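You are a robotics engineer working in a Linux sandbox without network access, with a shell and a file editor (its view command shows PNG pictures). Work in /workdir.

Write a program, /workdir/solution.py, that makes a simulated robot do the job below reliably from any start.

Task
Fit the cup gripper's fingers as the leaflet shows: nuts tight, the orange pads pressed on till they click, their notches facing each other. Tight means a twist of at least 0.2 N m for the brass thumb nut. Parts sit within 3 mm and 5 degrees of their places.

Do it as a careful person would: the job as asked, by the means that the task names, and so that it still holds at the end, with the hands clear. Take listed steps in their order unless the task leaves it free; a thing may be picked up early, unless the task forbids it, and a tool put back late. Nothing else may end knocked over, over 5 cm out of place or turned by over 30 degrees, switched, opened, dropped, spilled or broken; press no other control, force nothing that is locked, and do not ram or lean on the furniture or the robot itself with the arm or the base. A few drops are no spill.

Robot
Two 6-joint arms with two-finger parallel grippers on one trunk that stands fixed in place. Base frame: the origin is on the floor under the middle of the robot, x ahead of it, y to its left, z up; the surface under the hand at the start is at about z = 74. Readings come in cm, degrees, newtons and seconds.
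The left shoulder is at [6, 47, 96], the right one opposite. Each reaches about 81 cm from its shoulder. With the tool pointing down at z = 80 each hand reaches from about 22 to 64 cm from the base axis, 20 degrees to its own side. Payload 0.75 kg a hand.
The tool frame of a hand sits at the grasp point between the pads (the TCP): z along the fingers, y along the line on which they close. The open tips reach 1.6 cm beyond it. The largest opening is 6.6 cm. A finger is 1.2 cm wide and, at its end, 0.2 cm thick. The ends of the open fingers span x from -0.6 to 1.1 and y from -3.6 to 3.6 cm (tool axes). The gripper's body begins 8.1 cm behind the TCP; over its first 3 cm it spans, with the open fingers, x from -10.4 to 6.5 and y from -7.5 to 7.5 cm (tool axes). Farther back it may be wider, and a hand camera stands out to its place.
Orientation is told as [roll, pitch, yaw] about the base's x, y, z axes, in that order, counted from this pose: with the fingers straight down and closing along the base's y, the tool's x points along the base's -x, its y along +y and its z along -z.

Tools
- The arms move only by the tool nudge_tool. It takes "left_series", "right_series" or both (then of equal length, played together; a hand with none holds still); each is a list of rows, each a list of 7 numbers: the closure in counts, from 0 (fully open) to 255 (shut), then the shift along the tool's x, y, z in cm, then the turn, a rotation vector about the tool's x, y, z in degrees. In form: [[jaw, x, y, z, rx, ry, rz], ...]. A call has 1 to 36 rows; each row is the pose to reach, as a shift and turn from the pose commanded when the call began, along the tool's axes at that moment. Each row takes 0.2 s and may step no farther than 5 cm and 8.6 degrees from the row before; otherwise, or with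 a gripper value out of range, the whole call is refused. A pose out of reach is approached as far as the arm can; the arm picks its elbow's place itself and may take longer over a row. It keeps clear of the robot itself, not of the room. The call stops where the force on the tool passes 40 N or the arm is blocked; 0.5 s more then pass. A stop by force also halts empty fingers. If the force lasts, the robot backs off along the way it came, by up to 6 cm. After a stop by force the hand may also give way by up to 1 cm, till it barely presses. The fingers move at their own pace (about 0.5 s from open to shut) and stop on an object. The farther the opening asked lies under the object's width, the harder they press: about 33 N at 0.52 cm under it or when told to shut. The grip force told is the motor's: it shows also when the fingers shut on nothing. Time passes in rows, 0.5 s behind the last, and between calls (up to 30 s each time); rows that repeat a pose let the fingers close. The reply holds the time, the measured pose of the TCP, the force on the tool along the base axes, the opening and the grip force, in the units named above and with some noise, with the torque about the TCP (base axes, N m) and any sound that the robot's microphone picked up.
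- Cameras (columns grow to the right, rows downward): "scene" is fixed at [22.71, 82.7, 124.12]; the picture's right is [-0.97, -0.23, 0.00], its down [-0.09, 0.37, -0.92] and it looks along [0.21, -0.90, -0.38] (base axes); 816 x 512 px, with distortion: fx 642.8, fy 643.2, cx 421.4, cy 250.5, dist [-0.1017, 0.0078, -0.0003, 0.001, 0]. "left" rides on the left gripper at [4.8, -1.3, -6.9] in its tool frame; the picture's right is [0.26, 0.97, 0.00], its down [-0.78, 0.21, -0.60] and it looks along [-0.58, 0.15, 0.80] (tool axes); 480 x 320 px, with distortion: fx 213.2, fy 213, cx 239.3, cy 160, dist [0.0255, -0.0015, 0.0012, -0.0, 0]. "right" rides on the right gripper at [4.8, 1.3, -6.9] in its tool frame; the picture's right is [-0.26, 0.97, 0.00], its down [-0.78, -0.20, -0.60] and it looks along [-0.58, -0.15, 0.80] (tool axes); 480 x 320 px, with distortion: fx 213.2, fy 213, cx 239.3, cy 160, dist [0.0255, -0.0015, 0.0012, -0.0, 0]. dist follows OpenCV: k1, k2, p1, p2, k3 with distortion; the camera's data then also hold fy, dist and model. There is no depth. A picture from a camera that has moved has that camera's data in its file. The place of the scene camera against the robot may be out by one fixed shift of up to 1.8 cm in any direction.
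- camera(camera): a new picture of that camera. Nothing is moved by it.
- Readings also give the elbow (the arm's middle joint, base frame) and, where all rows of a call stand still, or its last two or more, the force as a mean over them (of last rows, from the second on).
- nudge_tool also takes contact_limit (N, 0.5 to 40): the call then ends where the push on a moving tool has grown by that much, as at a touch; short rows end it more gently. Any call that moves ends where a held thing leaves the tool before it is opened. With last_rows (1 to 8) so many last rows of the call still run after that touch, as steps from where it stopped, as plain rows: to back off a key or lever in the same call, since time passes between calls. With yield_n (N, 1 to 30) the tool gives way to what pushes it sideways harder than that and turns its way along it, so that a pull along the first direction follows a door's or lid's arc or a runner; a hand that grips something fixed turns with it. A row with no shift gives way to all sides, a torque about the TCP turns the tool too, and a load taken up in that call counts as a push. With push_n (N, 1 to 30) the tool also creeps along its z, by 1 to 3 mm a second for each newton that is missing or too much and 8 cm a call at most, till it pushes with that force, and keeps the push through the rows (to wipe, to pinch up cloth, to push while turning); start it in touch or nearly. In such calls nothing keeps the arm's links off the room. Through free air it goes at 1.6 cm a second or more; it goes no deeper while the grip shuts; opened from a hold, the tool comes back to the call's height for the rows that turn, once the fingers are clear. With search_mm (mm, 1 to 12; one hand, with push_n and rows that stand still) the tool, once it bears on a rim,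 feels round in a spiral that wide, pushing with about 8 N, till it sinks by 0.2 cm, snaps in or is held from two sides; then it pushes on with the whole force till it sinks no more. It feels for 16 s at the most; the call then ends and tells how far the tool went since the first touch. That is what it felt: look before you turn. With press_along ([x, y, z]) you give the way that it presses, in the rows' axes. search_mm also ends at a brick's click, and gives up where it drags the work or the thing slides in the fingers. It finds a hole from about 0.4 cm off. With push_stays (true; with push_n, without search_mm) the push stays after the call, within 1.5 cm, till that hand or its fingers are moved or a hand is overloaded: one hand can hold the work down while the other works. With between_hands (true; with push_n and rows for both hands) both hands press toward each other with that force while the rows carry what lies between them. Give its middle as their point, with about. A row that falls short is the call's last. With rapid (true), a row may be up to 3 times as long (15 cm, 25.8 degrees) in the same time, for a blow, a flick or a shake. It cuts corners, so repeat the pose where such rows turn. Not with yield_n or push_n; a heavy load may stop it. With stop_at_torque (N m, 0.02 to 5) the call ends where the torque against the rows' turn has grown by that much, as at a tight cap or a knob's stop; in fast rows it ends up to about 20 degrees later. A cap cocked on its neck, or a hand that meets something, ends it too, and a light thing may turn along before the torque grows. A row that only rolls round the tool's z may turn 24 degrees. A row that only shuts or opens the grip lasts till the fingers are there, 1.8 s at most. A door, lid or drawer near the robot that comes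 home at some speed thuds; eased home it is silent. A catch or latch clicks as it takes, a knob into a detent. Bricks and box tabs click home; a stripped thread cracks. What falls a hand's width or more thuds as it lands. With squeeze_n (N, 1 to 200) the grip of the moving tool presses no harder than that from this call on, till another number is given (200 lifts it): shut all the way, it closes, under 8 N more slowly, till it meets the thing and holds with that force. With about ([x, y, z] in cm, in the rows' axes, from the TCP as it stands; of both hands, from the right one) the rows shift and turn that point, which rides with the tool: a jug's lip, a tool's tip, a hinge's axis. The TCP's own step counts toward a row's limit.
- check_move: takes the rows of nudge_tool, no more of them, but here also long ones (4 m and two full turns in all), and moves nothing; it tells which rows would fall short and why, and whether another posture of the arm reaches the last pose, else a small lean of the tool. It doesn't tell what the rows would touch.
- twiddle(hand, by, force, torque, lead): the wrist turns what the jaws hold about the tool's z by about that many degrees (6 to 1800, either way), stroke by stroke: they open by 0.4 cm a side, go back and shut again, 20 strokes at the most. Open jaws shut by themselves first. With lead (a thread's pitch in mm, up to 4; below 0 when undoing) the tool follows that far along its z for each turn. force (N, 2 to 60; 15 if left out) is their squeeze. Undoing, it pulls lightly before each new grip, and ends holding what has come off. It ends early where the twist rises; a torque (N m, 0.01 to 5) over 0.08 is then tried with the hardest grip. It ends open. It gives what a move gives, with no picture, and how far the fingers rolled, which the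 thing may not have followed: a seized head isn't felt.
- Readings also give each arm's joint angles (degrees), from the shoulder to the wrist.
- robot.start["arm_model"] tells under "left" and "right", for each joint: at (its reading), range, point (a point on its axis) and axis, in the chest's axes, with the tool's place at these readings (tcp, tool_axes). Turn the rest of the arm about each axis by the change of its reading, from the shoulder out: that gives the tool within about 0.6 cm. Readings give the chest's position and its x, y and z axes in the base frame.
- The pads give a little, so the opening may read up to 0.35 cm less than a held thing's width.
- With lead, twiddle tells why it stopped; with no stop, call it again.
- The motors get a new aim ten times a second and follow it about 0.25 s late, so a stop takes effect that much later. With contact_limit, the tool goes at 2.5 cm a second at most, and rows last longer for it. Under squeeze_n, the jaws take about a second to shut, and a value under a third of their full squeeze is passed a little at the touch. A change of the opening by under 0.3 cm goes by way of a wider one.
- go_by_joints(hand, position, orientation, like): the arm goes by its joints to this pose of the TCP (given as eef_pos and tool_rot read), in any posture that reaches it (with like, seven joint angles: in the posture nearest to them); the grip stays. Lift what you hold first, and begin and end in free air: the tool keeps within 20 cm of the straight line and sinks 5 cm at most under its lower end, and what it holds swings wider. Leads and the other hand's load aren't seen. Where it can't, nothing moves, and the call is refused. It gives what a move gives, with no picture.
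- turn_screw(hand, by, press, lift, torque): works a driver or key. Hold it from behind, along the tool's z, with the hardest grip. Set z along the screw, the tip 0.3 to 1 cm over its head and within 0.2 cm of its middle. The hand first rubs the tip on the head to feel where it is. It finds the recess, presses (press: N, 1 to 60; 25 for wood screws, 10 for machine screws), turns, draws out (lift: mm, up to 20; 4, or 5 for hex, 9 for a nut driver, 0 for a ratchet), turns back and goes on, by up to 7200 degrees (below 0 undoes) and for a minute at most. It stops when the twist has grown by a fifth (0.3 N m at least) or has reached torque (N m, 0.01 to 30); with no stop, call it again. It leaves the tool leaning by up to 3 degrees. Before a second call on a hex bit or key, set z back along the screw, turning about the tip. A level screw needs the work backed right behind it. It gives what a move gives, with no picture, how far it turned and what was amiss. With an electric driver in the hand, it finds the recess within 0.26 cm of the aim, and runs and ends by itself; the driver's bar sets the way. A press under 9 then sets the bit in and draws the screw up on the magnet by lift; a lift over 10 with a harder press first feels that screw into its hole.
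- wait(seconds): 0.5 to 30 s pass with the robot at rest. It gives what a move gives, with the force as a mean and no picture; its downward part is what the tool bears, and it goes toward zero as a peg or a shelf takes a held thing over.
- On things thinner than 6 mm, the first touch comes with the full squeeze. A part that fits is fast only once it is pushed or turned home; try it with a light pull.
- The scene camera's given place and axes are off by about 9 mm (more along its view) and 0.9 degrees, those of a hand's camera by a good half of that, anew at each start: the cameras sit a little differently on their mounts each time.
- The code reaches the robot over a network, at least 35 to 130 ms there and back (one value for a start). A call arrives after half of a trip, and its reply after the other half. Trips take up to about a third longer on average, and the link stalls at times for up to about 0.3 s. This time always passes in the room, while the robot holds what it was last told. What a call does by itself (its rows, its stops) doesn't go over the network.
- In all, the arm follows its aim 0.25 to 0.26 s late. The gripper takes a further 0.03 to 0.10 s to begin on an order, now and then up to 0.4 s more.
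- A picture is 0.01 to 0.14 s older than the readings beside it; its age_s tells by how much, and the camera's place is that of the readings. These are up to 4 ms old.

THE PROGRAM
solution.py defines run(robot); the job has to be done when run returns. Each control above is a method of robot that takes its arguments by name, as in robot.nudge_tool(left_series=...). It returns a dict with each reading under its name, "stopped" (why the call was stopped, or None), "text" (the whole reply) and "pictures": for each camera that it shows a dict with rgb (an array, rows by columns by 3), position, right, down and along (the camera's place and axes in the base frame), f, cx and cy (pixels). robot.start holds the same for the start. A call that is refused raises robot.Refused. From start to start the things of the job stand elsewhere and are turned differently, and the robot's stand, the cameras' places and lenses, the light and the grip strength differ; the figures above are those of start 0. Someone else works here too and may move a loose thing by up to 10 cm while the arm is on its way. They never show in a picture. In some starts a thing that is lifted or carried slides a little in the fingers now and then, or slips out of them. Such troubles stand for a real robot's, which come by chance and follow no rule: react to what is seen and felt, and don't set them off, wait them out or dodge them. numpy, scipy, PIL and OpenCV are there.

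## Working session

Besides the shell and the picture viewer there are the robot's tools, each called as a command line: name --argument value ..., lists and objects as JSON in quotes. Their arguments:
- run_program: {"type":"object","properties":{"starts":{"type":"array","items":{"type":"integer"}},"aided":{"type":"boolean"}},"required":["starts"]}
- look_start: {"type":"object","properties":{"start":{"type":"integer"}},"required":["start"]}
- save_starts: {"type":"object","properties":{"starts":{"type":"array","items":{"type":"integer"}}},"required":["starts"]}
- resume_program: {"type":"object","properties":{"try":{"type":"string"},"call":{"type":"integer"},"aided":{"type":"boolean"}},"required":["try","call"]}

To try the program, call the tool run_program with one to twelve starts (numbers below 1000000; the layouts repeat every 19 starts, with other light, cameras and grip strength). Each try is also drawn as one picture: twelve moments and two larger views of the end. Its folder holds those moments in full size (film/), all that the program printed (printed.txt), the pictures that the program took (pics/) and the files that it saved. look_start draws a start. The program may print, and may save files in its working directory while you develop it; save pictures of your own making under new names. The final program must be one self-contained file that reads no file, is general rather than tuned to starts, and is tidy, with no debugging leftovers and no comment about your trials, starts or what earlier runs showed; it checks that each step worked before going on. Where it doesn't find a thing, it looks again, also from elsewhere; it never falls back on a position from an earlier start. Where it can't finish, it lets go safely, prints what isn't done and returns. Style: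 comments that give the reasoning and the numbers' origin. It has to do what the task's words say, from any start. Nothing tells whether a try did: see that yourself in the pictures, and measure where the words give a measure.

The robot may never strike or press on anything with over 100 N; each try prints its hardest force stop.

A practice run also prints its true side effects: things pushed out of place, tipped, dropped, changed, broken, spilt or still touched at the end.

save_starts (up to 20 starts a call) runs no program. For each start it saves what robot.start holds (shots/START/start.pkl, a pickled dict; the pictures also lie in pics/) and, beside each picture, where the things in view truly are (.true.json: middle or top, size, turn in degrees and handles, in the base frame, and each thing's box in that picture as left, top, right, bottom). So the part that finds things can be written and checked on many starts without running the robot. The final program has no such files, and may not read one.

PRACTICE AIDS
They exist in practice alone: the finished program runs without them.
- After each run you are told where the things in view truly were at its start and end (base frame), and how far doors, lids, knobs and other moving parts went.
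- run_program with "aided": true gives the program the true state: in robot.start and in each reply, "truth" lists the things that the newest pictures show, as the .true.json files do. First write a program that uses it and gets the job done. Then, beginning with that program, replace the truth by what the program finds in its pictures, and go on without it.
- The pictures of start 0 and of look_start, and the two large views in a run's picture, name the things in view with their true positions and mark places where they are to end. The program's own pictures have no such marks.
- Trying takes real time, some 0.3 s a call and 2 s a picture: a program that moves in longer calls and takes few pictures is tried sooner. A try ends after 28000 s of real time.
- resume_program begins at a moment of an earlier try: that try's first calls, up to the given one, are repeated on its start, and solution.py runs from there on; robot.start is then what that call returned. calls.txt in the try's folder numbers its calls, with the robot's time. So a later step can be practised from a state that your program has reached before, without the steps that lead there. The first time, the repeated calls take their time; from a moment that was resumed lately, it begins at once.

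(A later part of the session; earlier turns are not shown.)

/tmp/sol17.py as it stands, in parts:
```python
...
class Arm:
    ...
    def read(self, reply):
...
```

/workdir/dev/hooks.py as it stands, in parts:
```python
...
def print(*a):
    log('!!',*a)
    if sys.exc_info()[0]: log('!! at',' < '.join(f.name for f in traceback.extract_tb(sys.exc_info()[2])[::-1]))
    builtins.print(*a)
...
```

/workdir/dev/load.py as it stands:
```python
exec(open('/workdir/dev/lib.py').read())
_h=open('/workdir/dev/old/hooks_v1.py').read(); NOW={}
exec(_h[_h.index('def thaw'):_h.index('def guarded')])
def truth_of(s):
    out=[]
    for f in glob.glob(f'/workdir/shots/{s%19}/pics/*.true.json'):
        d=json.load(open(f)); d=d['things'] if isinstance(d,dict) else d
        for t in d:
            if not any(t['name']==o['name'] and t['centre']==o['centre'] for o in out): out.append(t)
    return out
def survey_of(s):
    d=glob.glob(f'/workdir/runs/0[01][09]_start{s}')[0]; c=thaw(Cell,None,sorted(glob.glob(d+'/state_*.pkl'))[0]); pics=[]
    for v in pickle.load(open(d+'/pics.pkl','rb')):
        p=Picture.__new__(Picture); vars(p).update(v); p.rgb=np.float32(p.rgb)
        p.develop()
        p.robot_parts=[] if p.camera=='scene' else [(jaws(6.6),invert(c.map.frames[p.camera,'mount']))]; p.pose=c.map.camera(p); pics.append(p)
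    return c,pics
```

```bash
cd /workdir; cat src/g_grips.py; cat dev/hooks.py; cat dev/dry.py
```

```text
# ------------------------------------------------------------------------------- planning grips

# Where each kind can be pinched: the point, the axis along which the jaws close, the width, and
# how much less deep than usual the fingers reach, which lets them take a lying dowel off the table.
PINCHES = {"dowel": [((0, 0, 3.6), Y, 1.2, 0), ((0, 0, 3.6), Y, 1.2, 0.38)],
           "nut": [((0, 0, 1.1), Y, 2.66, 0)],
           "pad": [((0.3, 0, 1.8), Y, 3.4, 0), ((0.5, 0, 1.5), Z, 3.0, 0)],
           "finger": [((POST_X, 0, 5.3), X, 1.4, 0), ((POST_X, 0, 5.3), Y, 3.2, 0), ((0.8, 0, 0.95), Y, 3.2, 0)]}
AJAR = 1.3  # how much wider than a thing the jaws are opened; the hand may be 0.3 off either way
BACK = 5.0  # from how far back along its own axis the tool comes in

Grips = collections.namedtuple("Grips", "holds widths points costs")
Move = collections.namedtuple("Move", "cost hand thing twin hold width point station")


@functools.lru_cache(None)
def grips(kind):
    """Tool poses in the thing's frame, from all round each pinch and with the camera on either side.
    The fingers must stay clear of the thing but for their tips."""
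    found = []
    for point, axis, width, short in PINCHES[kind]:
        frame = shift(*point) @ {X: spin(Z, np.pi / 2), Y: np.eye(4), Z: spin(X, np.pi / 2)}[axis]
        angles, rolls = np.meshgrid(np.arange(0, 360, 7.5) * DEG, (0, np.pi))
        holds = frame @ spin(Y, angles.ravel()) @ spin(Z, rolls.ravel()) @ shift(-TIP_X, 0, -PAD_Z - short)
        clear = np.minimum(clearance(jaws(width + 1), holds, SHAPES[kind], np.eye(4)) - 0.3,
                           clearance(PALM, holds, SHAPES[kind], np.eye(4)) - 0.8)
        found += [(hold, width, point, 2 * short) for hold in holds[clear > 0]]
    return Grips(*map(np.array, zip(*found)))


def twins(kind, pose):
    """Changes of a thing's frame that come to the same; a round thing's first has its y level."""
    if kind not in ROUND:
        return np.eye(4)[None]
    turns = spin(Z, np.arctan2(pose[2, 1], pose[2, 0]) + np.arange(0, 360, 15) * DEG)
    lies = kind == "dowel" and pose[2, 2] < 0.5  # then either end will do
    return np.vstack([turns, turns @ shift(z=DOWEL_LENGTH) @ spin(Y, np.pi)]) if lies else turns


class Planner:
    """Finds the cheapest way to bring a part to its seat. A cost of about 1 is a comfortable grip.

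    Each arm reaches only some of the table and of the seats, and a grip that suits the one place
    may not suit the other. The part is then set down at a station on the table and gripped anew.
    """

    RELAY = 3.0  # the cost of setting a part down and picking it up again, besides the two poses

    def __init__(self, cell):
        self.cell, self.map = cell, cell.map
        self.caprice = 0.0  # random costs, raised after failures so that another grip gets its turn

    def effort(self, hand, tools):
        """How awkward the tool poses are for an arm and its camera; infinite out of its reach."""
        joints = self.map.joints(hand, tools)
        spare = np.minimum(joints - JOINT_LOW, JOINT_HIGH - joints).min(-1)
        lean = np.arccos(-tools[..., 2, 2].clip(-1, 1))
        view = np.arccos(-(tools @ self.map.frames[hand, "mount"])[..., 2, 2].clip(-1, 1))
        cost = (np.maximum(1 - spare / (20 * DEG), 0) + (lean / (45 * DEG)) ** 2
                + (np.maximum(view - 45 * DEG, 0) / (30 * DEG)) ** 2 + 0.1 * abs(joints[..., 5]))
        return np.where(spare > 0, cost, np.inf)

    def costs(self, hand, thing, tools, widths, rise, wanted=True, lenient=False):
        """The costs of tool poses, given as a row for each grip. The jaws have to close level, the
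        hand has to be clear on its way in, and in reach up to rise above. A plan that is already
        under way is judged leniently."""
        costs, give = np.full(tools.shape[:2], np.inf), 0.2 * lenient
        live = (abs(tools[..., 2, 1]) < 0.12 + give) & (tools[..., 2, 2] < give - 0.4) & np.reshape(wanted, (-1, 1))
        costs[live] = np.maximum(self.effort(hand, tools[live]), self.effort(hand, shift(z=rise - 5 * give) @ tools[live]))
        for width, back in itertools.product(set(widths), (0, BACK + 1)):
            live = np.isfinite(costs) & (widths == width)[:, None]
            if live.any():
                poses = tools[live] @ shift(z=-back)
                tips = self.cell.gaps(jaws(width + AJAR), poses, [thing], TABLE - 0.1)  # they may brush the table
                palm = self.cell.gaps(PALM, poses, [thing])
                clear = (tips > 0.1 - give) & (palm > 0.6 - give) & np.isfinite(self.effort(hand, poses))
                costs[live] += np.where(clear, np.maximum(0.7 - tips, 0) + np.maximum(2 - palm, 0), np.inf)
        return costs

    def at(self, hand, thing, pose, rise):
        """For each grip, the least cost of having a thing at a pose."""
        holds, widths, _, extra = grips(thing.kind)
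        tools = pose @ twins(thing.kind, pose)[None] @ holds[:, None]
        return self.costs(hand, thing, tools, widths, rise).min(1) + extra

    def pick_up(self, hand, thing, onward, stations, askew=False):
        """The best first move with a hand, given what each grip costs from there on, and where it leads.
        Closing jaws square a loose part up, so at a price one that is hard to get at is taken askew."""
        (holds, widths, points, extra), pose = grips(thing.kind), self.map.pose(thing)
        changes, prices = twins(thing.kind, pose)[None].repeat(len(holds), 0), 0
        if askew and thing.kind not in ROUND:
            angles = np.array([0, -12, 12, -24, 24, -34, 34])
            pivots = shift(*place(pose, points).T)[:, None]
            changes, prices = invert(pose) @ pivots @ spin(Z, angles * DEG) @ invert(pivots) @ pose, abs(angles) / 3
        costs = self.costs(hand, thing, pose @ changes @ holds[:, None], widths, 2.5, np.isfinite(onward)) + prices
        live = np.isfinite(costs) & (prices > 0)
        if live.any():
            costs[live] += np.where(self.cell.gaps(thing.shape, pose @ changes[live], [thing], 0) > 0.1, 0, np.inf)
        costs += (onward + extra + self.caprice * self.cell.random.random(len(holds)))[:, None]
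        grip, twin = np.unravel_index(costs.argmin(), costs.shape)
        return Move(costs[grip, twin], hand, thing, changes[grip, twin], holds[grip], widths[grip], points[grip], stations[grip])

    def stations(self, thing):
        """Poses for setting a thing down: on four roomy spots between the robot and the body, turned
        all ways. It only gets laid on another face while it isn't upright."""
        x = self.map.middle(self.cell.body)[0]
        spots, chosen = table_grid(x - 22, x - 9, -22, 22, 1.5), []
        room = np.min([shape.distance(place(invert(pose), spots + UP)) for shape, pose in self.cell.standing([thing])], axis=0)
        merits = np.minimum(room, 9) - 0.15 * abs(spots[:, 1]) - 0.15 * np.maximum(spots[:, 0] - 33, 0)
        for _ in range(4):
            chosen.append(spots[merits.argmax()])
            merits[length(spots - chosen[-1]) < 6] = -np.inf
        faces = rests(thing.kind)[:1 if self.map.pose(thing)[2, 2] > 0.9 or thing.kind == "dowel" else None]
        poses = np.array([shift(*spot) @ spin(Z, turn * DEG) @ face for spot in chosen for face in faces
                          for turn in ([0] if thing.kind in ROUND and abs(face[2, 2]) > 0.9 else range(0, 360, 30))])
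        return poses[self.cell.gaps(thing.shape, poses, [thing], 0) > 1.2]

    def direct(self, thing, finish):
        """The best move straight to a seat; finish holds each hand's costs there."""
        return min((self.pick_up(hand, thing, costs, [None] * len(costs)) for hand, costs in finish.items()),
                   key=lambda move: move.cost)

    def roundabout(self, thing, finish):
        """The first move of the best way by up to three stations, found backwards from the seat."""
        stations = self.stations(thing)
        there = {hand: np.array([self.at(hand, thing, pose, 2.5) for pose in stations]) for hand in HANDS}
        onward = dict(finish)
        leads = {hand: np.full(len(finish[hand]), -1) for hand in HANDS}
        for _ in range(3 if len(stations) else 0):
            values = self.RELAY + np.min([(there[hand] + onward[hand]).min(1) for hand in HANDS], axis=0)
            for hand in HANDS:
                via = there[hand] + values[:, None]
                leads[hand] = np.where(via.min(0) < onward[hand], via.argmin(0), leads[hand])
                onward[hand] = np.minimum(via.min(0), onward[hand])
        return min((self.pick_up(hand, thing, onward[hand], [stations[i] if i >= 0 else None for i in leads[hand]], True)
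                    for hand in HANDS), key=lambda move: move.cost)

    def plan(self, things, seats, rise):
        """The next move and the side that it is for. The parts are shared out between the free seats
        so as to need fewest relays, and the harder seat is served first, while there is most room."""
        finishes = {(thing, side): {hand: self.at(hand, thing, seat, rise) for hand in HANDS}
                    for thing in things for side, seat in seats.items()}
        moves = {pair: self.direct(pair[0], finish) for pair, finish in finishes.items()}
        sides = sorted(seats, key=lambda side: -min(costs.min() for costs in finishes[things[0], side].values()))
        orders = sorted(itertools.permutations(things), key=lambda order: sum(
            min(moves[pair].cost, 3 * self.RELAY) for pair in zip(order, sides)))
        for pair in itertools.product(orders[0], sides):
            move = moves[pair]
            if move.cost > min(costs.min() for costs in finishes[pair].values()) + self.RELAY + 2:
                move = self.roundabout(pair[0], finishes[pair])
            if np.isfinite(move.cost):
                return move, pair[1]
        raise Trouble("no %s can be brought to its place" % things[0].kind)

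    def best_pose(self, thing, poses, rise):
        """The number of the pose that is best for a thing as it truly sits in the hand."""
        tools = poses @ invert(self.map.frames[thing])
        width = np.array([self.cell.arms[thing.holder].opening])
        costs = self.costs(thing.holder, thing, tools[None], width, rise, lenient=True)[0]
        if not np.isfinite(costs.min()):
            raise Trouble("the %s can't be set down as it is held" % thing.kind)
        return costs.argmin()

    def stroke(self, nut, seat):
        """The hand for the longest clockwise turn of a nut, and its tool poses in the seat's frame,
        7.5 degrees apart. It leans as far as it must to reach; leaning makes the whole arm swing."""
        holds, widths, _, _ = grips("nut")
        chosen = (holds[:, 2, 2] < -0.6) & (holds[:, 0, 2] > -0.01)
        tools = spin(Z, -np.arange(0, 360, 7.5) * DEG)[None] @ holds[chosen, None]
        best = (-np.inf,)
        for hand in HANDS:
            costs = self.costs(hand, nut, seat @ tools, widths[chosen], 1.0)
            for row, fine in zip(tools, np.isfinite(costs)):
                for first in np.flatnonzero(fine & ~np.roll(fine, 1)):
                    count = np.roll(fine, -first).argmin()
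                    merit = count * 7.5 * DEG - 1.5 * np.arccos(-row[0, 2, 2].clip(-1, 1))
                    if count >= 8 and merit > best[0]:
                        best = merit, hand, np.roll(row, -first, 0)[1:min(count - 1, 42)]
        if len(best) == 1:
            raise Trouble("no hand has room to turn the nut")
        return best[1:]




# ======== development hooks (not in the final program)
import pickle, time, traceback, sys, json, warnings, builtins
warnings.filterwarnings('ignore','Gimbal')
np.set_printoptions(suppress=True,linewidth=220,precision=2)
LIMIT=1500; LOG=open('log.txt','w'); REC=[]; FITS=[]; T0=time.time(); NOW={'t':0,'n':0,'truth':{}}
def log(*a):
    builtins.print('[%d %.0f]'%(NOW['n'],NOW['t']),*a,file=LOG,flush=True)
def print(*a):
    log('!!',*a)
    if sys.exc_info()[0]: log('!! at',' < '.join(f.name for f in traceback.extract_tb(sys.exc_info()[2])[::-1]))
    builtins.print(*a)
class Spy:
    def __init__(s,r): s.r=r; s.start=r.start; s.Refused=r.Refused; NOW['truth']=r.start.get('truth')
    def __getattr__(s,name):
        def call(**kw):
            o=getattr(s.r,name)(**kw); NOW['n']+=1; NOW['t']=o.get('time_s',NOW['t'])
            if NOW['t']>LIMIT: raise SystemExit('time limit')
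            if o.get('truth'): NOW['truth']=o['truth']
            REC.append((name,kw,{k:v for k,v in o.items() if k!='pictures'}))
            extra=[l for l in o['text'].split('\n') if l and not l.startswith(('time_s','left_','right_','chest','left joints','right joints','truth'))]
            if name!='camera':
                h=kw.get('hand') or ('left' if 'left_series' in kw else 'right')
                log('  ',name[:5],h[0],len(kw.get(h+'_series',[])),{k[:5]:v for k,v in kw.items() if 'series' not in k and k!='hand'} or '',o.get(h+'_eef_pos'),'F',o.get(h+'_ft_force'),'M',o.get(h+'_moment'),'w',o.get(h+'_grip_width'),*extra,*([o['stopped']] if o['stopped'] and not any(o['stopped'] in e for e in extra) else []))
            elif o.get('heard'): log('   heard',o['heard'])
            return o
        return call
def dots(im,uv,col,s):
    for u in uv: cv2.circle(im,(int(round((u[0]+.5)*s*4-2)),int(round((u[1]+.5)*s*4-2))),3,col,-1,cv2.LINE_AA,2)
_fit=Map.fit
def _logfit(self,p,t,*a,**k):
    f=_fit(self,p,t,*a,**k); f.kind=(t.kind.upper() if t is self.target else t.kind) if t else 'jaws'; FITS.append(f); return f
Map.fit=_logfit
_study=Map.study
def _logstudy(self,camera,*a,**k):
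    NOW['pic']=a[0]; NOW['opening']=a[1] if len(a)>1 else None
    FITS.clear(); p=_study(self,camera,*a,**k); s=2
    log('  pic',camera[0],' '.join('%s:%d/%.2f/%.1f/%.1f'%(f.kind[:2],f.count,f.match,f.blur,f.surprise) for f in FITS if f.match and (f.kind.isupper() or f.kind=='body' or not f.good)))
    im=cv2.resize(p.rgb[...,::-1].clip(0,255).astype(np.uint8),None,fx=s,fy=s,interpolation=cv2.INTER_CUBIC)
    for f in FITS:
        if f.match and f.kind!='jaws': dots(im,f.pixels[f.hits],(0,255,0),s); dots(im,f.pixels[~f.hits],(0,0,255),s)
    cv2.imwrite('fit_%03d_%s.jpg'%(NOW['n'],camera),im); return p
Map.study=_logstudy
def deg(R): return np.degrees(Rotation.from_matrix(R[:3,:3]).as_euler('xyz'))
NAMES={'dowel':'steel dowel','finger':'gripper finger','nut':'brass thumb nut','pad':'finger pad','block':'dowel block'}
def tell(m,t):
    c=m.middle(t); tr=[x for x in NOW['truth'] or [] if x['name']==NAMES.get(t.kind)]; x=min(tr,key=lambda x:length(c-x['centre'])) if tr else None
    return '%s %s %s %s'%(t.kind,t.holder or '',c,deg(m.pose(t)).round(1))+(' TRUE %s %s %s'%(x['centre'],x['yaw'],x['tilt']) if x and length(c-x['centre'])<5 else '')
def show(m):
    for t in m.things: log('   ',tell(m,t))
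class Pk(pickle.Pickler):
    def persistent_id(s,o):
        if isinstance(o,Spy): return ('robot',)
        if isinstance(o,type) and globals().get(o.__name__) is o: return ('g',o.__name__)
        if isinstance(o,Shape): return next((('s',k) for k,v in SHAPES.items() if v is o),None)
        if isinstance(o,np.ndarray) and o.size>100000: return ('none',)
def load_job(path,robot):
    class U(pickle.Unpickler):
        def persistent_load(s,p): return robot if p[0]=='robot' else globals()[p[1]] if p[0]=='g' else SHAPES[p[1]] if p[0]=='s' else None
    NOW['n'],job=U(open(path,'rb')).load(); return job
def wrap(cls,name,before=None,after=None):
    f=getattr(cls,name)
    def g(self,*a,**k):
        if before: before(self,*a,**k)
        r=f(self,*a,**k)
        if after: after(self,r,*a,**k)
        return r
    setattr(cls,name,g)
def _lean(T): return np.degrees(np.arccos(-T[2,2].clip(-1,1)))
def _save(j,kind): vars(j).pop('turn',0); Pk(open('state_%03d.pkl'%NOW['n'],'wb')).dump((NOW['n'],j)); log('== advance',kind,'cpu %.0f'%time.process_time())
wrap(Job,'advance',_save)
wrap(Cell,'take_stock',None,lambda c,r:show(c.map))
wrap(Cell,'find',lambda c,k:log('= find',k),lambda c,r,k:[log('= found',tell(c.map,t)) for t in c.things(k)])
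wrap(Cell,'confirm',None,lambda c,r,t:log('= confirm',r,tell(c.map,t)))
wrap(Cell,'search',None,lambda c,r,k,*a,**kw:log('  search',k,'%.2f'%r[0],None if r[1] is None else r[1][:3,3]))
wrap(Job,'pick',lambda j,m:log('= pick',m.hand,tell(j.map,m.thing),'cost %.1f'%m.cost,'pinch',m.point,m.width,'lean %.0f'%_lean(j.map.pose(m.thing)@m.twin@m.hold),'skew %.0f'%(0 if m.thing.kind in ROUND else length(untwist(m.twin)[3:])/DEG),'station',None if m.station is None else m.station[:3,3]))
wrap(Job,'check_hold',None,lambda j,r,t:log('    held',tell(j.map,t),'in hand',place(j.map.frames[t],[t.shape.middle])[0],j.map.frames[t][:3,2]))
wrap(Job,'insert',lambda j,t,s:log('= insert',t.kind,j.seat(t.kind,s)[:3,3]),lambda j,r,t,s:log('= inserted',tell(j.map,t),np.array(j.offset(t,j.seat(t.kind,s)))*[1,1,1/DEG]))
wrap(Job,'set_down',lambda j,t,s:log('= set_down',t.kind),lambda j,r,t,s:log('= set',tell(j.map,t)))
wrap(Job,'slide_home',lambda j,t,g,e:log('    slide from',np.array(j.offset(t,g()))*[1,1,1/DEG]),lambda j,r,t,g,e:log('    slid to',np.array(j.offset(t,g()))*[1,1,1/DEG]))
wrap(Job,'tighten',lambda j,t:log('= tighten',tell(j.map,t)),lambda j,r,t:log('= tightened',tell(j.map,t),j.offset(t,j.seat('nut',t.side))[1]))
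wrap(Planner,'stroke',None,lambda p,r,*a:log('= stroke',r[0],'lean %.0f'%_lean(r[1][0]),len(r[1])*7.5))
def scan(j,hand):
    for tq in (.15,.2,.25,.3,.35,.4):
        st,way=j.turn(5,1,tq); log('= scan',tq,st,'%.0f deg'%(way/PITCH*360),'grip',REC[-6][2].get(hand+'_grasp_force'),REC[-5][2].get(hand+'_grasp_force'),[(t['centre'][2],t['yaw']) for t in NOW['truth'] or [] if 'nut' in t['name'] and t['centre'][2]>80])
    del j.turn
Job.scan=scan
DUMP=[]
_chk=Map.check
def chk(self,p,t):
    if t is self.target and p.camera!='scene':
        e,eff=self.in_view(p,t); back=invert(self.camera(p))
        DUMP.append(dict(n=NOW['n'],rgb=NOW['pic'],kind=t.kind,held=t.holder,expected=e,spread=eff@self.spread@eff.T,mount=self.frames[p.camera,'mount'],opening=NOW['opening'],others=[(o.kind,back@self.pose(o)) for o in self.things if o is not t],truth=NOW['truth'],camera=self.camera(p)))
    _chk(self,p,t)
Map.check=chk
RESUME=None
_run=run
def run(robot):
    robot=Spy(robot)
    try:
        if RESUME:
            job=load_job(RESUME,robot); Cell.take_stock=lambda c:None; Job.__init__=lambda j,r:vars(j).update(vars(job))
        _run(robot)
    except BaseException: log(traceback.format_exc()); builtins.print(traceback.format_exc()[-300:])
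    finally: pickle.dump(REC,open('rec.pkl','wb')); pickle.dump(DUMP,open('dump.pkl','wb')); log('real %.0f s cpu %.0f s'%(time.time()-T0,time.process_time()))
# kinematic dry run with perfect perception: tests planner, ways and reach
exec(open('/workdir/dev/load.py').read())
def truth_job(s,rnd=None):
    r=type('R',(),{'Refused':KeyError})(); r.start=pickle.load(open(f'/workdir/shots/{s}/start.pkl','rb')); j=Job(r); c=j.cell
    for k,M in truth_things(truth_of(s)):
        if k=='leaflet' and abs(M[1,3])>40: continue
        c.map.put(c.body if k=='body' else Thing(k),M,.1,0,0,0)
    if not c.things('leaflet'): c2=thaw(Cell,None,sorted(glob.glob(glob.glob(f'/workdir/runs/0[01][09]_start{s}')[0]+'/state_*.pkl'))[0]); c.map.put(Thing('leaflet'),c2.map.pose(c2.things('leaflet')[0]),.1,0,0,0)
    if rnd is not None:
        for h in HANDS: c.map.offsets[h]=rnd.normal(0,1,6)*np.array([.7,.5,.5,2.5,2,2.5])*DEG
    for h in HANDS: c.map.moved(h,c.arms[h].joints)
    return j
S=dict(t=0,w=0,out=[],turn=0)
def follow(self,path,stride=3.0,turn=7*DEG,free=True,**o):
    n=len(resample(np.vstack([self.joints,path]),stride,turn)); S['t']+=.9+.2*n; self.stopped=None; self.joints=np.array(path)[-1]
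    if 'stop_at_torque' in o:
        S['turn']+=len(path)*turn
        if S['turn']>7*2*np.pi: self.stopped='torque grew'
    self.sounds='snap'
Arm.follow=follow; Arm.relax=lambda s:None
def set_jaws(self,o): self.closure=round(255*(1-min(o/6.6,1))); self.opening=o or S['w']-.1; S['t']+=1.3
Arm.set_jaws=set_jaws
def look(self,cam):
    for t in self.map.things: t.sight=True
Job.scan=lambda j,h:None; Cell.look=look; Cell.take_stock=lambda s:None
lean=lambda T:np.degrees(np.arccos(-T[2,2].clip(-1,1)))
_pick=Job.pick
def pick(self,m):
    S['w']=m.width; T=self.map.pose(m.thing)@m.twin@m.hold; sk=0 if m.thing.kind in ROUND else length(untwist(m.twin)[3:])/DEG
    S['out'].append('%s:%s %.1f %.0f%s%s%s'%(m.thing.kind[0],m.hand[0],m.cost,lean(T),'v' if T[2,0]>.05 else '',' SKEW%.0f'%sk if sk>1 else '','>' if m.station is not None else '')); _pick(self,m)
Job.pick=pick
_st=Planner.stroke
def st(self,n,s):
    h,T=_st(self,n,s); S['turn']=0; S['w']=2.66; S['out'].append('[%s %.0f %d]'%(h[0],lean(T[0]),(len(T)-1)*7.5)); return h,T
Planner.stroke=st
import builtins
def print(*a): S['out'].append('!! '+' '.join(map(str,a))) if not str(a[0]).startswith('Done') else None
def go(j,name):
    S.update(t=0,out=[]); t0=time.time()
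    try: j.work()
    except Trouble as e: print('GIVE UP',e)
    j.finish(); builtins.print(name,' | '.join(S['out'])[:900],'sim %.0f cpu %.0f'%(S['t'],time.time()-t0),flush=True)
if __name__=='__main__':
    for s in map(int,sys.argv[1:]): go(truth_job(s%19,np.random.default_rng(s) if s>18 else None),s)
```

```bash
cd /workdir; ls runs | tail -30; ls runs/019_start1 | head -30; ls shots; cat dev/load.py dev/mont.py; python3 -c "
import json
for t in json.load(open('shots/1/pics/000_scene.true.json')): print(t)
" 2>&1 | cut -c1-260 | head -50
```

```text
010_start11
010_start12
010_start13
010_start14
010_start15
010_start16
010_start17
010_start18
011_start13
011_start6
012_start13
012_start17
013_start13
014_start13
015_start13
016_start13
017_start10
017_start13
017_start17
017_start3
018_start13
019_start1
019_start13
019_start14
019_start17
019_start3
019_start5
019_start6
019_start9
020_start3
calls.txt
dump.pkl
film
film.png
fit_000_scene.jpg
fit_003_left.jpg
fit_005_left.jpg
fit_007_left.jpg
fit_009_left.jpg
fit_011_left.jpg
fit_013_left.jpg
fit_015_left.jpg
fit_017_left.jpg
fit_021_right.jpg
fit_023_right.jpg
fit_025_right.jpg
fit_028_right.jpg
fit_031_right.jpg
fit_033_right.jpg
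fit_037_right.jpg
fit_039_right.jpg
fit_041_right.jpg
fit_043_right.jpg
fit_045_right.jpg
fit_047_right.jpg
fit_052_right.jpg
fit_056_right.jpg
fit_059_left.jpg
fit_062_left.jpg
fit_064_left.jpg
0
1
10
11
12
13
14
15
16
17
18
2
3
4
5
6
7
8
9
exec(open('/workdir/dev/lib.py').read())
_h=open('/workdir/dev/old/hooks_v1.py').read(); NOW={}
exec(_h[_h.index('def thaw'):_h.index('def guarded')])
def truth_of(s):
    out=[]
    for f in glob.glob(f'/workdir/shots/{s%19}/pics/*.true.json'):
        d=json.load(open(f)); d=d['things'] if isinstance(d,dict) else d
        for t in d:
            if not any(t['name']==o['name'] and t['centre']==o['centre'] for o in out): out.append(t)
    return out
def survey_of(s):
    d=glob.glob(f'/workdir/runs/0[01][09]_start{s}')[0]; c=thaw(Cell,None,sorted(glob.glob(d+'/state_*.pkl'))[0]); pics=[]
    for v in pickle.load(open(d+'/pics.pkl','rb')):
        p=Picture.__new__(Picture); vars(p).update(v); p.rgb=np.float32(p.rgb)
        p.develop()
        p.robot_parts=[] if p.camera=='scene' else [(jaws(6.6),invert(c.map.frames[p.camera,'mount']))]; p.pose=c.map.camera(p); pics.append(p)
    return c,pics
import sys
from PIL import Image, ImageDraw
def mont(files,out,cols=4,scale=1.0,crop=None):
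    ims=[Image.open(f).convert('RGB') for f in files]
    if crop: ims=[i.crop(crop) for i in ims]
    w=int(max(i.width for i in ims)*scale); h=int(max(i.height for i in ims)*scale)
    W=Image.new('RGB',(w*cols,h*((len(ims)+cols-1)//cols)))
    for k,(i,f) in enumerate(zip(ims,files)):
        i=i.resize((int(i.width*scale),int(i.height*scale)),Image.BICUBIC)
        ImageDraw.Draw(i).text((3,3),f.split('/')[-1],fill=(255,255,0))
        W.paste(i,((k%cols)*w,(k//cols)*h))
    W.save(out)
if __name__=='__main__':
    out,cols,scale=sys.argv[1],int(sys.argv[2]),float(sys.argv[3])
    a=sys.argv[4:]; crop=None
    if ',' in a[0]: crop=tuple(map(int,a[0].split(','))); a=a[1:]
    mont(a,out,cols,scale,crop)
time_s
things
```

View /workdir/start0/pics/000_scene.png

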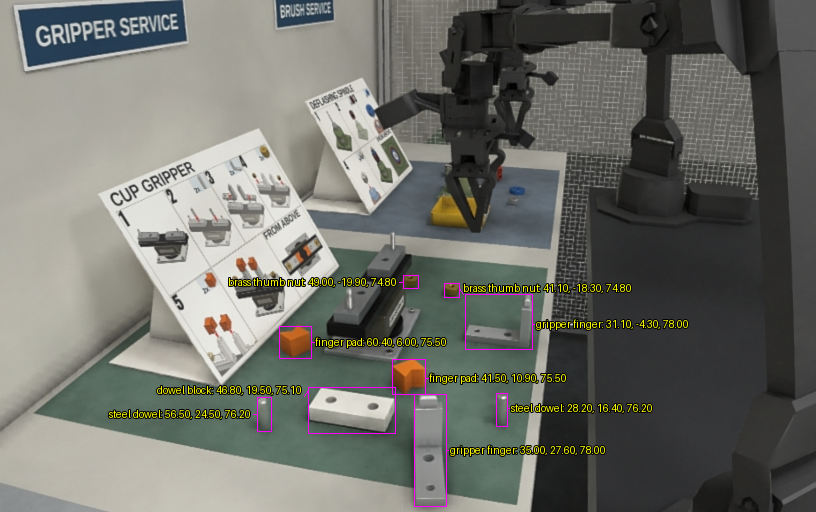

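```bash
cd /workdir; cat > dev/t_nb.py <<'E'
exec(open('/workdir/dev/load.py').read())
own=('steel dowel','gripper finger','brass thumb nut','finger pad','dowel block')
import collections
D=collections.defaultdict(list); ext=[]
for s in range(19):
    tr=truth_of(s); body=[t for t in tr if 'gripper' in t['name'] and t['name'] not in own][0]
    b=np.array(body['centre'])
    for t in tr:
        if t['name'] not in own: D[t['name']].append((s,np.array(t['centre'])-[b[0],b[1],0],t['size'],t['yaw']))
    ys=[t['centre'][1]-b[1] for t in tr if t['name'] in own]; xs=[t['centre'][0] for t in tr if t['name'] in own]
    ext.append((s,b[:2],round(min(ys),1),round(max(ys),1),min(xs),max(xs)))
for k,v in D.items():
    c=np.array([x[1] for x in v]); print(k,len(v),'dx',c[:,0].min().round(),c[:,0].max().round(),'dy',c[:,1].min().round(),c[:,1].max().round(),'z',c[:,2].max(),v[0][2],[x[3] for x in v][:4])
for e in ext: print(e)
E
python3 dev/t_nb.py 2>&1 | cut -c1-200; grep -h -i -A12 "side eff\|pushed\|tipped" runs/019_start1/*.txt | grep -v "^\[" | head -20; ls runs/019_start1/*.txt
```

```text
Traceback (most recent call last):
  File "/workdir/dev/t_nb.py", line 6, in <module>
    tr=truth_of(s); body=[t for t in tr if 'gripper' in t['name'] and t['name'] not in own][0]
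                         ~~~~~~~~~~~~~~~~~~~~~~~~~~~~~~~~~~~~~~~~~~~~~~~~~~~~~~~~~~~~~~~~~~^^^
IndexError: list index out of range
runs/019_start1/calls.txt
runs/019_start1/log.txt
runs/019_start1/printed.txt
```

```bash
cd /workdir; for s in 1 13 17 5 9; do echo "--- $s"; grep -E "^\[[0-9]+ [0-9]+\] (= |!!|== )" runs/019_start$s/log.txt | grep -v "scan\|== adv" | cut -c1-170 | grep -B2 -A1 "!! Try" | head -24; done
```

```text
--- 1
[82 161] = pick left finger  [35.43 -1.35 77.95] [  0.2  -0.5 -86.1] TRUE [34.4, -1.5, 78.0] -86.0 0 cost 0.2 pinch [-4.17  0.    5.3 ] 3.2 lean 8 skew 0 station None
[95 177] = insert finger [46.38  5.37 83.95]
[113 198] !! Trying again, since the finger doesn't sit right
[113 198] !! at insert < g < advance < g < work
--
[586 981] = pick left pad  [28.65  3.07 75.51] [ 0.4  0.5 28.5] TRUE [27.6, 3.0, 75.5] 29.0 0 cost 0.4 pinch [0.3 0.  1.8] 3.4 lean 1 skew 0 station None
[598 1000] = insert pad [46.4  16.32 90.56]
[616 1023] !! Trying again, since the pad doesn't sit right
[616 1023] !! at insert < g < advance < g < work
[616 1023] = pick left pad  [46.45 16.26 92.39] [ 0.6  0.2 89.8] TRUE [45.3, 16.1, 92.1] 90.0 0 cost 0.2 pinch [0.3 0.  1.8] 3.4 lean 7 skew 0 station None
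[628 1040] = insert pad [46.4  16.32 90.56]
[646 1061] !! Trying again, since the pad doesn't sit right
[646 1061] !! at insert < g < advance < g < work
[646 1061] = pick left pad  [46.37 16.29 92.63] [ 0.1  0.  90.4] TRUE [45.3, 16.1, 92.1] 90.0 0 cost 0.4 pinch [0.3 0.  1.8] 3.4 lean 8 skew 0 station None
[659 1077] = insert pad [46.4  16.33 90.57]
[677 1095] !! Trying again, since the pad doesn't sit right
[677 1095] !! at insert < g < advance < g < work
[677 1095] = pick left pad  [46.36 16.41 92.53] [-0.6  1.2 90. ] TRUE [45.3, 16.1, 92.1] 90.0 0 cost 0.5 pinch [0.3 0.  1.8] 3.4 lean 9 skew 0 station None
[688 1106] = insert pad [46.41 16.32 90.57]
[704 1122] !! Trying again, since the pad doesn't sit right
[704 1122] !! at insert < g < advance < g < work
[704 1122] = pick left pad  [46.38 16.36 92.44] [-0.7  0.8 88.6] TRUE [45.3, 16.1, 92.1] 89.0 0 cost 0.5 pinch [0.3 0.  1.8] 3.4 lean 14 skew 0 station None
[717 1137] = insert pad [46.41 16.31 90.58]
[733 1157] !! Trying again, since the pad doesn't sit right
--- 13
[434 677] = pick left pad  [31.14 25.02 75.44] [0.4 0.6 6.8] TRUE [30.6, 25.3, 75.5] 7.0 0 cost 0.9 pinch [0.3 0.  1.8] 3.4 lean 23 skew 0 station None
[447 701] = insert pad [45.83  0.83 90.53]
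[465 721] !! Trying again, since the pad doesn't sit right
[465 721] !! at insert < g < advance < g < work
[465 721] = pick left pad  [45.87  0.85 92.44] [-0.7 -0.2 89.7] TRUE [45.3, 1.2, 92.1] 90.0 0 cost 1.3 pinch [0.3 0.  1.8] 3.4 lean 22 skew 0 station None
[476 734] = insert pad [45.82  0.83 90.52]
[490 749] !! Trying again, since the pad doesn't sit right
[490 749] !! at insert < g < advance < g < work
[490 749] = pick left pad  [45.86  0.82 92.47] [ 0.5 -0.1 90.1] TRUE [45.3, 1.2, 92.1] 90.0 0 cost 1.4 pinch [0.3 0.  1.8] 3.4 lean 30 skew 0 station None
[501 759] = insert pad [45.81  0.83 90.53]
[518 775] !! Trying again, since the pad doesn't sit right
[518 775] !! at insert < g < advance < g < work
--- 17
[38 89] = confirm True dowel  [43.93 28.25 76.2 ] [0. 0. 0.] TRUE [44.4, 28.2, 76.2] 72.0 0
[48 100] = confirm True dowel  [43.93 28.26 76.2 ] [0.1 0.1 0. ] TRUE [44.4, 28.2, 76.2] 72.0 0
[48 100] !! Trying again, since something may have been moved
[48 100] !! at watch < pick < g < advance < g < work
--
[54 122] = confirm True dowel  [43.92 28.22 76.2 ] [0.2 0.2 0. ] TRUE [44.4, 28.2, 76.2] 72.0 0
[66 136] = confirm False dowel  [43.94 28.22 76.2 ] [0.2 0.2 0. ] TRUE [44.4, 28.2, 76.2] 72.0 0
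[66 136] !! Trying again, since something may have been moved
[66 136] !! at watch < pick < g < advance < g < work
--
[76 153] = pick left dowel  [43.83 28.32 76.2 ] [-0. -0.  0.] TRUE [44.4, 28.2, 76.2] 72.0 0 cost 0.7 pinch [0.  0.  3.6] 1.2 lean 15 skew 0 station None
[85 184] = confirm True dowel  [43.88 28.27 76.22] [0.1 0.  0. ] TRUE [44.4, 28.2, 76.2] 72.0 0
[85 184] !! Trying again, since something may have been moved
[85 184] !! at watch < pick < g < advance < g < work
--
[532 826] = pick left pad  [58.11 21.78 75.52] [   0.1    0.  -172.5] TRUE [58.7, 21.6, 75.5] -173.0 0 cost 1.8 pinch [0.3 0.  1.8] 3.4 lean 30 skew 0 station None
[548 856] = confirm False pad  [58.01 21.99 75.52] [   0.1   -0.  -172.4]
[548 856] !! Trying again, since something may have been moved
[548 856] !! at watch < pick < g < advance < g < work
--
[558 871] = pick left pad  [52.41 29.11 75.49] [  -0.     0.2 -177.3] TRUE [53.0, 29.0, 75.5] -177.0 0 cost 2.5 pinch [0.3 0.  1.8] 3.4 lean 30 skew 0 station None
[569 885] = insert pad [44.87 -3.74 90.52]
[587 915] !! Trying again, since the pad doesn't sit right
[587 915] !! at insert < g < advance < g < work
--- 5
[615 1008] = pick right pad  [ 54.77 -38.94  75.61] [ -0.4   0.1 -71. ] TRUE [54.1, -39.4, 75.5] -71.0 0 cost 1.0 pinch [0.3 0.  1.8] 3.4 lean 23 skew 0 station None
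[626 1022] = insert pad [ 55.83 -14.87  90.56]
[644 1039] !! Trying again, since the pad doesn't sit right
[644 1039] !! at insert < g < advance < g < work
--- 9
[156 257] = pick left nut  [ 42.45 -10.18  74.78] [-0.1  0.   0. ] TRUE [41.8, -10.1, 74.8] 13.0 0 cost 2.9 pinch [0.  0.  1.1] 2.66 lean 30 skew 0 station None
[170 309] = confirm True nut  [ 42.31 -22.75  74.75] [-0.1 -0.  -0. ] TRUE [41.6, -22.6, 74.8] 156.0 0
[170 309] !! Trying again, since something may have been moved
[170 309] !! at watch < pick < g < advance < g < work
```

```bash
cd /workdir; awk '/^\[447 /,/^\[466 /' runs/019_start13/log.txt | cut -c1-210; ls runs/019_start13 | grep -E "fit_4[5-6]"; python3 -c "
exec(open('/workdir/dev/load.py').read())
print(sorted({t['name'] for s in range(19) for t in truth_of(s)}))"
```

```text
[447 701]   pic l PA:120/0.95/2.2/1.3
[447 701]     held pad left [31.45 25.02 80.8 ] [0.8 1.1 6.4] TRUE [31.0, 25.4, 80.8] 7.0 1 in hand [ 0.5  -0.02  1.24] [ 0.38  0.   -0.92]
[447 701] = insert pad [45.83  0.83 90.53]
[448 705]    nudge l 17  [45.64, 3.62, 98.4] F [-5.5, 6.0, -2.5] M [0.01, 0.07, -0.08] w 3.32
[449 705]   pic l bo:194/0.93/0.6/1.1 fi:69/0.50/0.3/2.1 PA:119/0.75/0.8/1.1 PA:118/0.81/9.5/0.6
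[449 705]     held pad left [45.93  2.41 98.33] [-0.3 -0.1 90.5] TRUE [45.3, 2.7, 98.3] 91.0 1 in hand [ 0.47 -0.02  1.27] [ 0.39  0.   -0.92]
[450 708]    nudge l 7  [45.5, 2.24, 94.37] F [1.7, 0.1, 1.7] M [0.09, 0.02, 0.03] w 3.32
[451 708]   pic l bo:212/0.89/0.4/1.1 PA:117/0.87/0.8/0.7
[451 708]     held pad left [45.78  1.   94.29] [-0.6 -0.2 90.1] TRUE [45.2, 1.3, 94.3] 90.0 1 in hand [ 0.47 -0.02  1.28] [ 0.39  0.   -0.92]
[452 710]    nudge l 1  [45.14, 2.1, 93.62] F [1.6, -2.8, 0.7] M [0.07, 0.06, 0.01] w 3.32
[453 710]   pic l bo:191/0.92/0.3/0.8 PA:117/0.81/0.8/0.5 PA:117/0.85/9.4/0.5
[453 710]     held pad left [45.44  0.85 93.55] [ 0.2  0.  89.6] TRUE [44.9, 1.2, 93.5] 90.0 0 in hand [ 0.47 -0.02  1.29] [ 0.39  0.   -0.92]
[454 712]    nudge l 1  [45.28, 2.11, 93.87] F [-6.1, 5.3, -1.6] M [-0.12, -0.06, -0.03] w 3.32
[455 712]   pic l bo:196/0.93/0.2/1.4 fi:60/0.52/0.2/1.6 PA:117/0.89/0.8/0.3
[455 712]     held pad left [45.59  0.84 93.87] [ 0.   0.1 90. ] TRUE [45.0, 1.2, 93.8] 90.0 0 in hand [ 0.47 -0.02  1.29] [ 0.39  0.01 -0.92]
[456 713]    nudge l 1  [45.56, 2.04, 94.09] F [-4.5, 4.1, -1.5] M [0.09, 0.04, 0.01] w 3.32
[457 713]   pic l bo:213/0.87/0.2/1.2 PA:117/0.83/0.8/0.3
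[457 713]     held pad left [45.87  0.8  94.03] [-0.4  0.4 90.2] TRUE [45.3, 1.1, 94.0] 91.0 0 in hand [ 0.46 -0.02  1.29] [ 0.39  0.01 -0.92]
[457 713]     slide from [0.07 2.01 0.46]
[458 715]    nudge l 3  [45.47, 2.19, 93.31] F [1.4, -1.3, 2.8] M [0.08, 0.03, 0.0] w 3.32
[459 716]    nudge l 3  [45.47, 2.16, 92.64] F [0.4, -0.6, 0.7] M [0.09, 0.06, 0.0] w 3.32
[460 717]    nudge l 3  [45.49, 2.14, 92.17] F [4.8, -2.5, 7.7] M [0.15, 0.37, -0.14] w 3.32 heard: snap
[460 717]     slid to [0.13 0.13 0.77]
[461 717]   pic l bo:223/0.98/0.4/1.5 PA:117/0.90/0.8/0.5
[461 717]     held pad left [45.83  0.84 92.1 ] [-0.7  0.6 89.9] TRUE [45.3, 1.2, 92.1] 90.0 0 in hand [ 0.47 -0.02  1.29] [ 0.39  0.01 -0.92]
[462 718]    nudge l 1  [45.47, 2.11, 92.17] F [-0.2, 0.6, -5.8] M [-0.22, 0.04, -0.02] w 3.32
[463 719]    nudge l 2  [45.44, 2.1, 92.2] F [3.6, -3.8, 0.3] M [0.09, 0.05, 0.02] w 4.62
[464 721]    nudge l 6  [45.39, 3.98, 97.7] F [0.5, -1.2, -2.4] M [-0.01, -0.01, -0.03] w 4.62
[465 721]   pic l bo:239/0.84/0.4/1.0 PA:91/0.93/2.0/1.8
[465 721] !! Trying again, since the pad doesn't sit right
[465 721] !! at insert < g < advance < g < work
[465 721] == advance pad cpu 154
[465 721] = pick left pad  [45.87  0.85 92.44] [-0.7 -0.2 89.7] TRUE [45.3, 1.2, 92.1] 90.0 0 cost 1.3 pinch [0.3 0.  1.8] 3.4 lean 22 skew 0 station None
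[466 723]    nudge l 1  [45.41, 4.8, 99.07] F [0.9, -1.0, -2.6] M [-0.08, -0.06, -0.05] w 4.62
fit_451_left.jpg
fit_453_left.jpg
fit_455_left.jpg
fit_457_left.jpg
fit_461_left.jpg
fit_465_left.jpg
fit_467_left.jpg
['brass thumb nut', 'dowel block', 'finger pad', 'gripper finger', 'leaflet', 'red coupler', 'scrap tray', 'steel dowel']
```

```bash
cd /workdir; python3 dev/mont.py /tmp/m.png 2 0.8 runs/019_start13/fit_461_left.jpg runs/019_start13/fit_465_left.jpg; python3 - <<'E'
exec(open('/workdir/dev/load.py').read())
for s in range(19):
    print(s,[(t['name'][:5],t['centre'],t['size'],t['yaw']) for t in truth_of(s) if t['name'] in ('scrap tray','red coupler') or t['name']=='leaflet' and s<3])
E
```

```text
0 []
1 []
2 [('leafl', [69.0, -9.2, 87.3], [42.0, 19.3, 26.5], -89.0)]
3 []
4 [('red c', [49.4, 61.5, 74.9], [1.8, 2.1, 5.3], 0.0)]
5 []
6 []
7 [('scrap', [51.3, -53.0, 75.6], [13.0, 12.0, 3.2], -90.0)]
8 []
9 []
10 [('scrap', [46.3, -63.0, 75.6], [13.0, 12.0, 3.2], -90.0)]
11 []
12 []
13 []
14 []
15 [('scrap', [46.3, -58.0, 75.6], [13.0, 12.0, 3.2], -90.0)]
16 []
17 []
18 []
```

View /tmp/m.png

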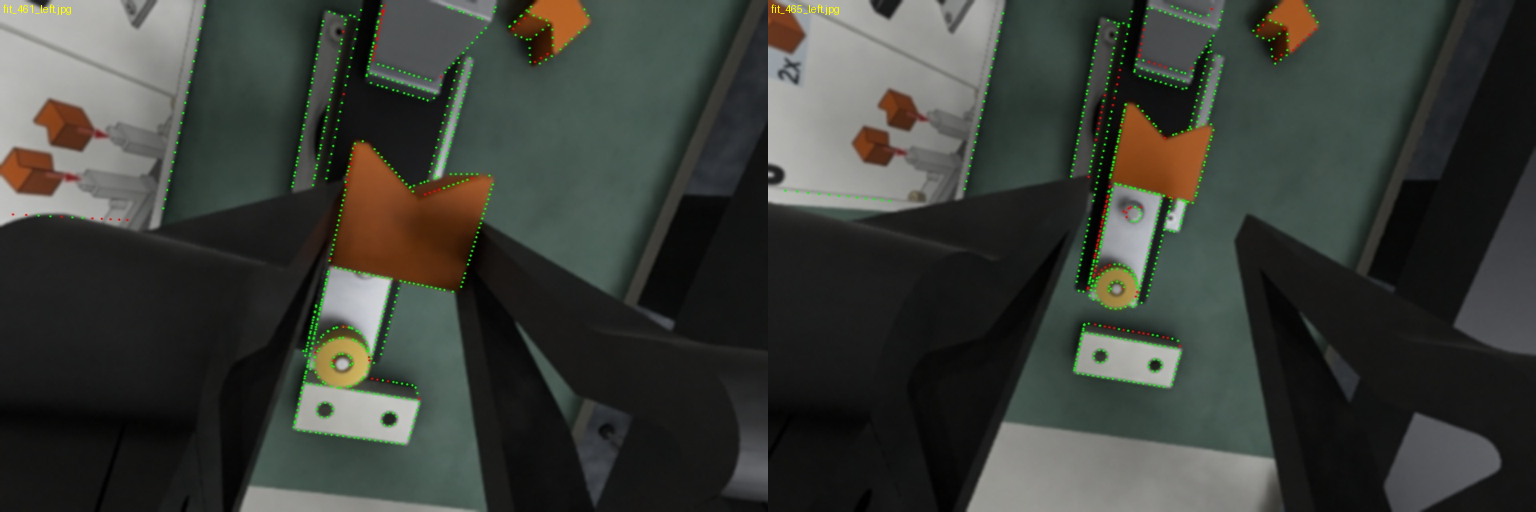

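```bash
cd /workdir; cat dev/x6.py; for s in 3 5 13; do echo "--- $s"; grep -E "= (scan|stroke|tighten)" runs/019_start$s/log.txt | cut -c1-130; done
```

```text
def _run(robot):
    h='right'; A=[0.29,0,0]
    def mv(j,angs,**k):
        o=robot.nudge_tool(**{h+'_series':[[j,0,0,0,0,0,a] for a in angs]},about=A,**k)
        return o
    def st(tag,o): log('=',tag,'roll %.1f'%o[h+'_joint angles'][-1],'Mz',o[h+'_moment'][2],'w',o[h+'_grip_width'],[(t['centre'][2],t['yaw']) for t in o.get('truth') or [] if 'nut' in t['name'] and t['centre'][1]<0])
    mv(100,[20,40,60,60]); mv(255,[0,0])
    for i in range(12): st('back',mv(255,[-5,-5,-5]))
    mv(100,[0,0]); mv(255,[0,0])
    for i in range(45): st('fwd',mv(255,[2,2,2]))
    mv(100,[0,0]); mv(100,[-20,-40,-60,-80,-90])
    for tq in (.2,.3,.5):
        o=robot.twiddle(hand=h,by=90,force=30,torque=tq,lead=1.25); st('twiddle',o)
--- 3
[180 296] = tighten nut  [50.32  9.07 86.72] [   0.     0.  -105.1] TRUE [50.3, 9.0, 86.7] -91.0 0
[180 296] = stroke left lean 23 150.0
[288 524] = scan 0.15 False 38 deg grip 20.3 20.0 [(86.0, -105.0)]
[294 530] = scan 0.2 True 0 deg grip 0.0 20.0 [(86.0, -105.0)]
[301 539] = scan 0.25 False 38 deg grip 20.3 19.8 [(86.0, -106.0)]
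[307 546] = scan 0.3 False 38 deg grip 19.8 19.9 [(86.0, -106.0)]
[313 554] = scan 0.35 False 38 deg grip 20.1 20.2 [(86.0, -106.0)]
[319 561] = scan 0.4 False 38 deg grip 19.6 19.4 [(86.0, -107.0)]
[321 564] = tightened nut  [50.33  9.07 85.99] [   0.5   -0.1 -105.1] TRUE [50.3, 9.0, 86.0] -107.0 0 0.0878431777188382
[350 606] = tighten nut  [ 50.3  -12.92  86.73] [   0.2   -0.2 -150.1] TRUE [50.3, -13.0, 86.7] 20.0 0
[350 606] = stroke right lean 0 307.5
[431 740] = scan 0.15 False 38 deg grip 20.2 19.7 [(86.0, 6.0), (86.0, -107.0)]
[436 746] = scan 0.2 True 22 deg grip None 19.7 [(86.0, 6.0), (86.0, -107.0)]
[444 755] = scan 0.25 False 38 deg grip 20.3 19.9 [(86.0, 5.0), (86.0, -107.0)]
[453 765] = scan 0.3 False 38 deg grip 19.8 20.6 [(86.0, 5.0), (86.0, -107.0)]
[459 772] = scan 0.35 False 38 deg grip 19.8 20.1 [(86.0, 5.0), (86.0, -107.0)]
[465 779] = scan 0.4 False 38 deg grip 20.6 20.2 [(86.0, 5.0), (86.0, -107.0)]
[467 781] = tightened nut  [ 50.34 -13.01  85.88] [   0.2    0.1 -150.1] TRUE [50.3, -13.0, 86.0] 5.0 0 -0.024333803593449943
--- 5
[193 298] = tighten nut  [55.73 -0.62 86.75] [  -0.2   -0.  -164.6] TRUE [55.3, -1.0, 86.7] -78.0 0
[193 298] = stroke left lean 45 75.0
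[396 688] = scan 0.15 True 15 deg grip 0.1 27.6 [(86.0, -97.0)]
[401 693] = scan 0.2 True 15 deg grip None 28.5 [(86.0, -97.0)]
[406 698] = scan 0.25 True 15 deg grip None 28.0 [(86.0, -97.0)]
[413 706] = scan 0.3 True 15 deg grip 0.0 28.4 [(86.0, -98.0)]
[418 712] = scan 0.35 True 15 deg grip None 28.0 [(86.0, -98.0)]
[423 718] = scan 0.4 True 22 deg grip None 27.9 [(86.0, -98.0)]
[425 720] = tightened nut  [55.76 -0.61 85.98] [  -0.1    0.1 -164.6] TRUE [55.3, -1.0, 86.0] -98.0 0 0.0777056869428634
[452 757] = tighten nut  [ 55.87 -22.61  86.81] [   0.     0.3 -164.7] TRUE [55.3, -23.0, 86.7] 137.0 0
[452 757] = stroke right lean 0 307.5
[532 882] = scan 0.15 True 15 deg grip 0.1 27.4 [(86.0, -98.0), (86.0, 118.0)]
[537 886] = scan 0.2 True 0 deg grip None 27.5 [(86.0, -98.0), (86.0, 118.0)]
[542 892] = scan 0.25 True 15 deg grip None 28.0 [(86.0, -98.0), (86.0, 117.0)]
[547 898] = scan 0.3 True 22 deg grip None 27.8 [(86.0, -98.0), (86.0, 117.0)]
[554 906] = scan 0.35 False 38 deg grip 27.8 27.9 [(86.0, -98.0), (86.0, 117.0)]
[560 913] = scan 0.4 False 38 deg grip 28.2 27.7 [(86.0, -98.0), (86.0, 117.0)]
[562 915] = tightened nut  [ 55.84 -22.66  86.  ] [   0.3    0.6 -164.7] TRUE [55.3, -23.0, 86.0] 117.0 0 0.09845954028760673
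--- 13
[182 318] = tighten nut  [45.86  8.64 86.76] [  0.1  -0.1 -90.2] TRUE [45.3, 9.0, 86.7] -143.0 0
[182 318] = stroke left lean 0 307.5
[260 437] = scan 0.15 True 15 deg grip 0.0 33.4 [(86.0, -160.0)]
[265 443] = scan 0.2 True 22 deg grip None 32.9 [(86.0, -162.0)]
[272 450] = scan 0.25 True 22 deg grip 0.0 32.3 [(86.0, -162.0)]
[281 460] = scan 0.3 False 38 deg grip 33.0 32.9 [(86.0, -163.0)]
[286 466] = scan 0.35 True 22 deg grip None 33.3 [(86.0, -163.0)]
[293 474] = scan 0.4 False 38 deg grip 32.5 33.1 [(86.0, -164.0)]
[295 476] = tightened nut  [45.92  8.68 86.  ] [  0.2  -0.2 -90.2] TRUE [45.3, 9.0, 86.0] -164.0 0 0.09657487923215058
[321 514] = tighten nut  [ 45.82 -13.38  86.78] [-0.1 -0.  44.8] TRUE [45.3, -13.0, 86.7] -44.0 0
[321 514] = stroke right lean 0 307.5
[401 642] = scan 0.15 True 15 deg grip 0.1 33.3 [(86.0, -64.0), (86.0, -164.0)]
[406 647] = scan 0.2 True 15 deg grip None 33.2 [(86.0, -64.0), (86.0, -164.0)]
[413 654] = scan 0.25 True 15 deg grip 0.0 33.6 [(86.0, -64.0), (86.0, -164.0)]
[418 659] = scan 0.3 True 15 deg grip None 33.5 [(86.0, -64.0), (86.0, -164.0)]
[425 667] = scan 0.35 False 38 deg grip 33.0 33.2 [(86.0, -64.0), (86.0, -164.0)]
[432 675] = scan 0.4 False 38 deg grip 33.3 32.7 [(86.0, -64.0), (86.0, -164.0)]
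[434 677] = tightened nut  [ 45.85 -13.4   85.94] [-0.2 -0.4 44.8] TRUE [45.3, -13.0, 86.0] -64.0 0 0.037965798041469156
```

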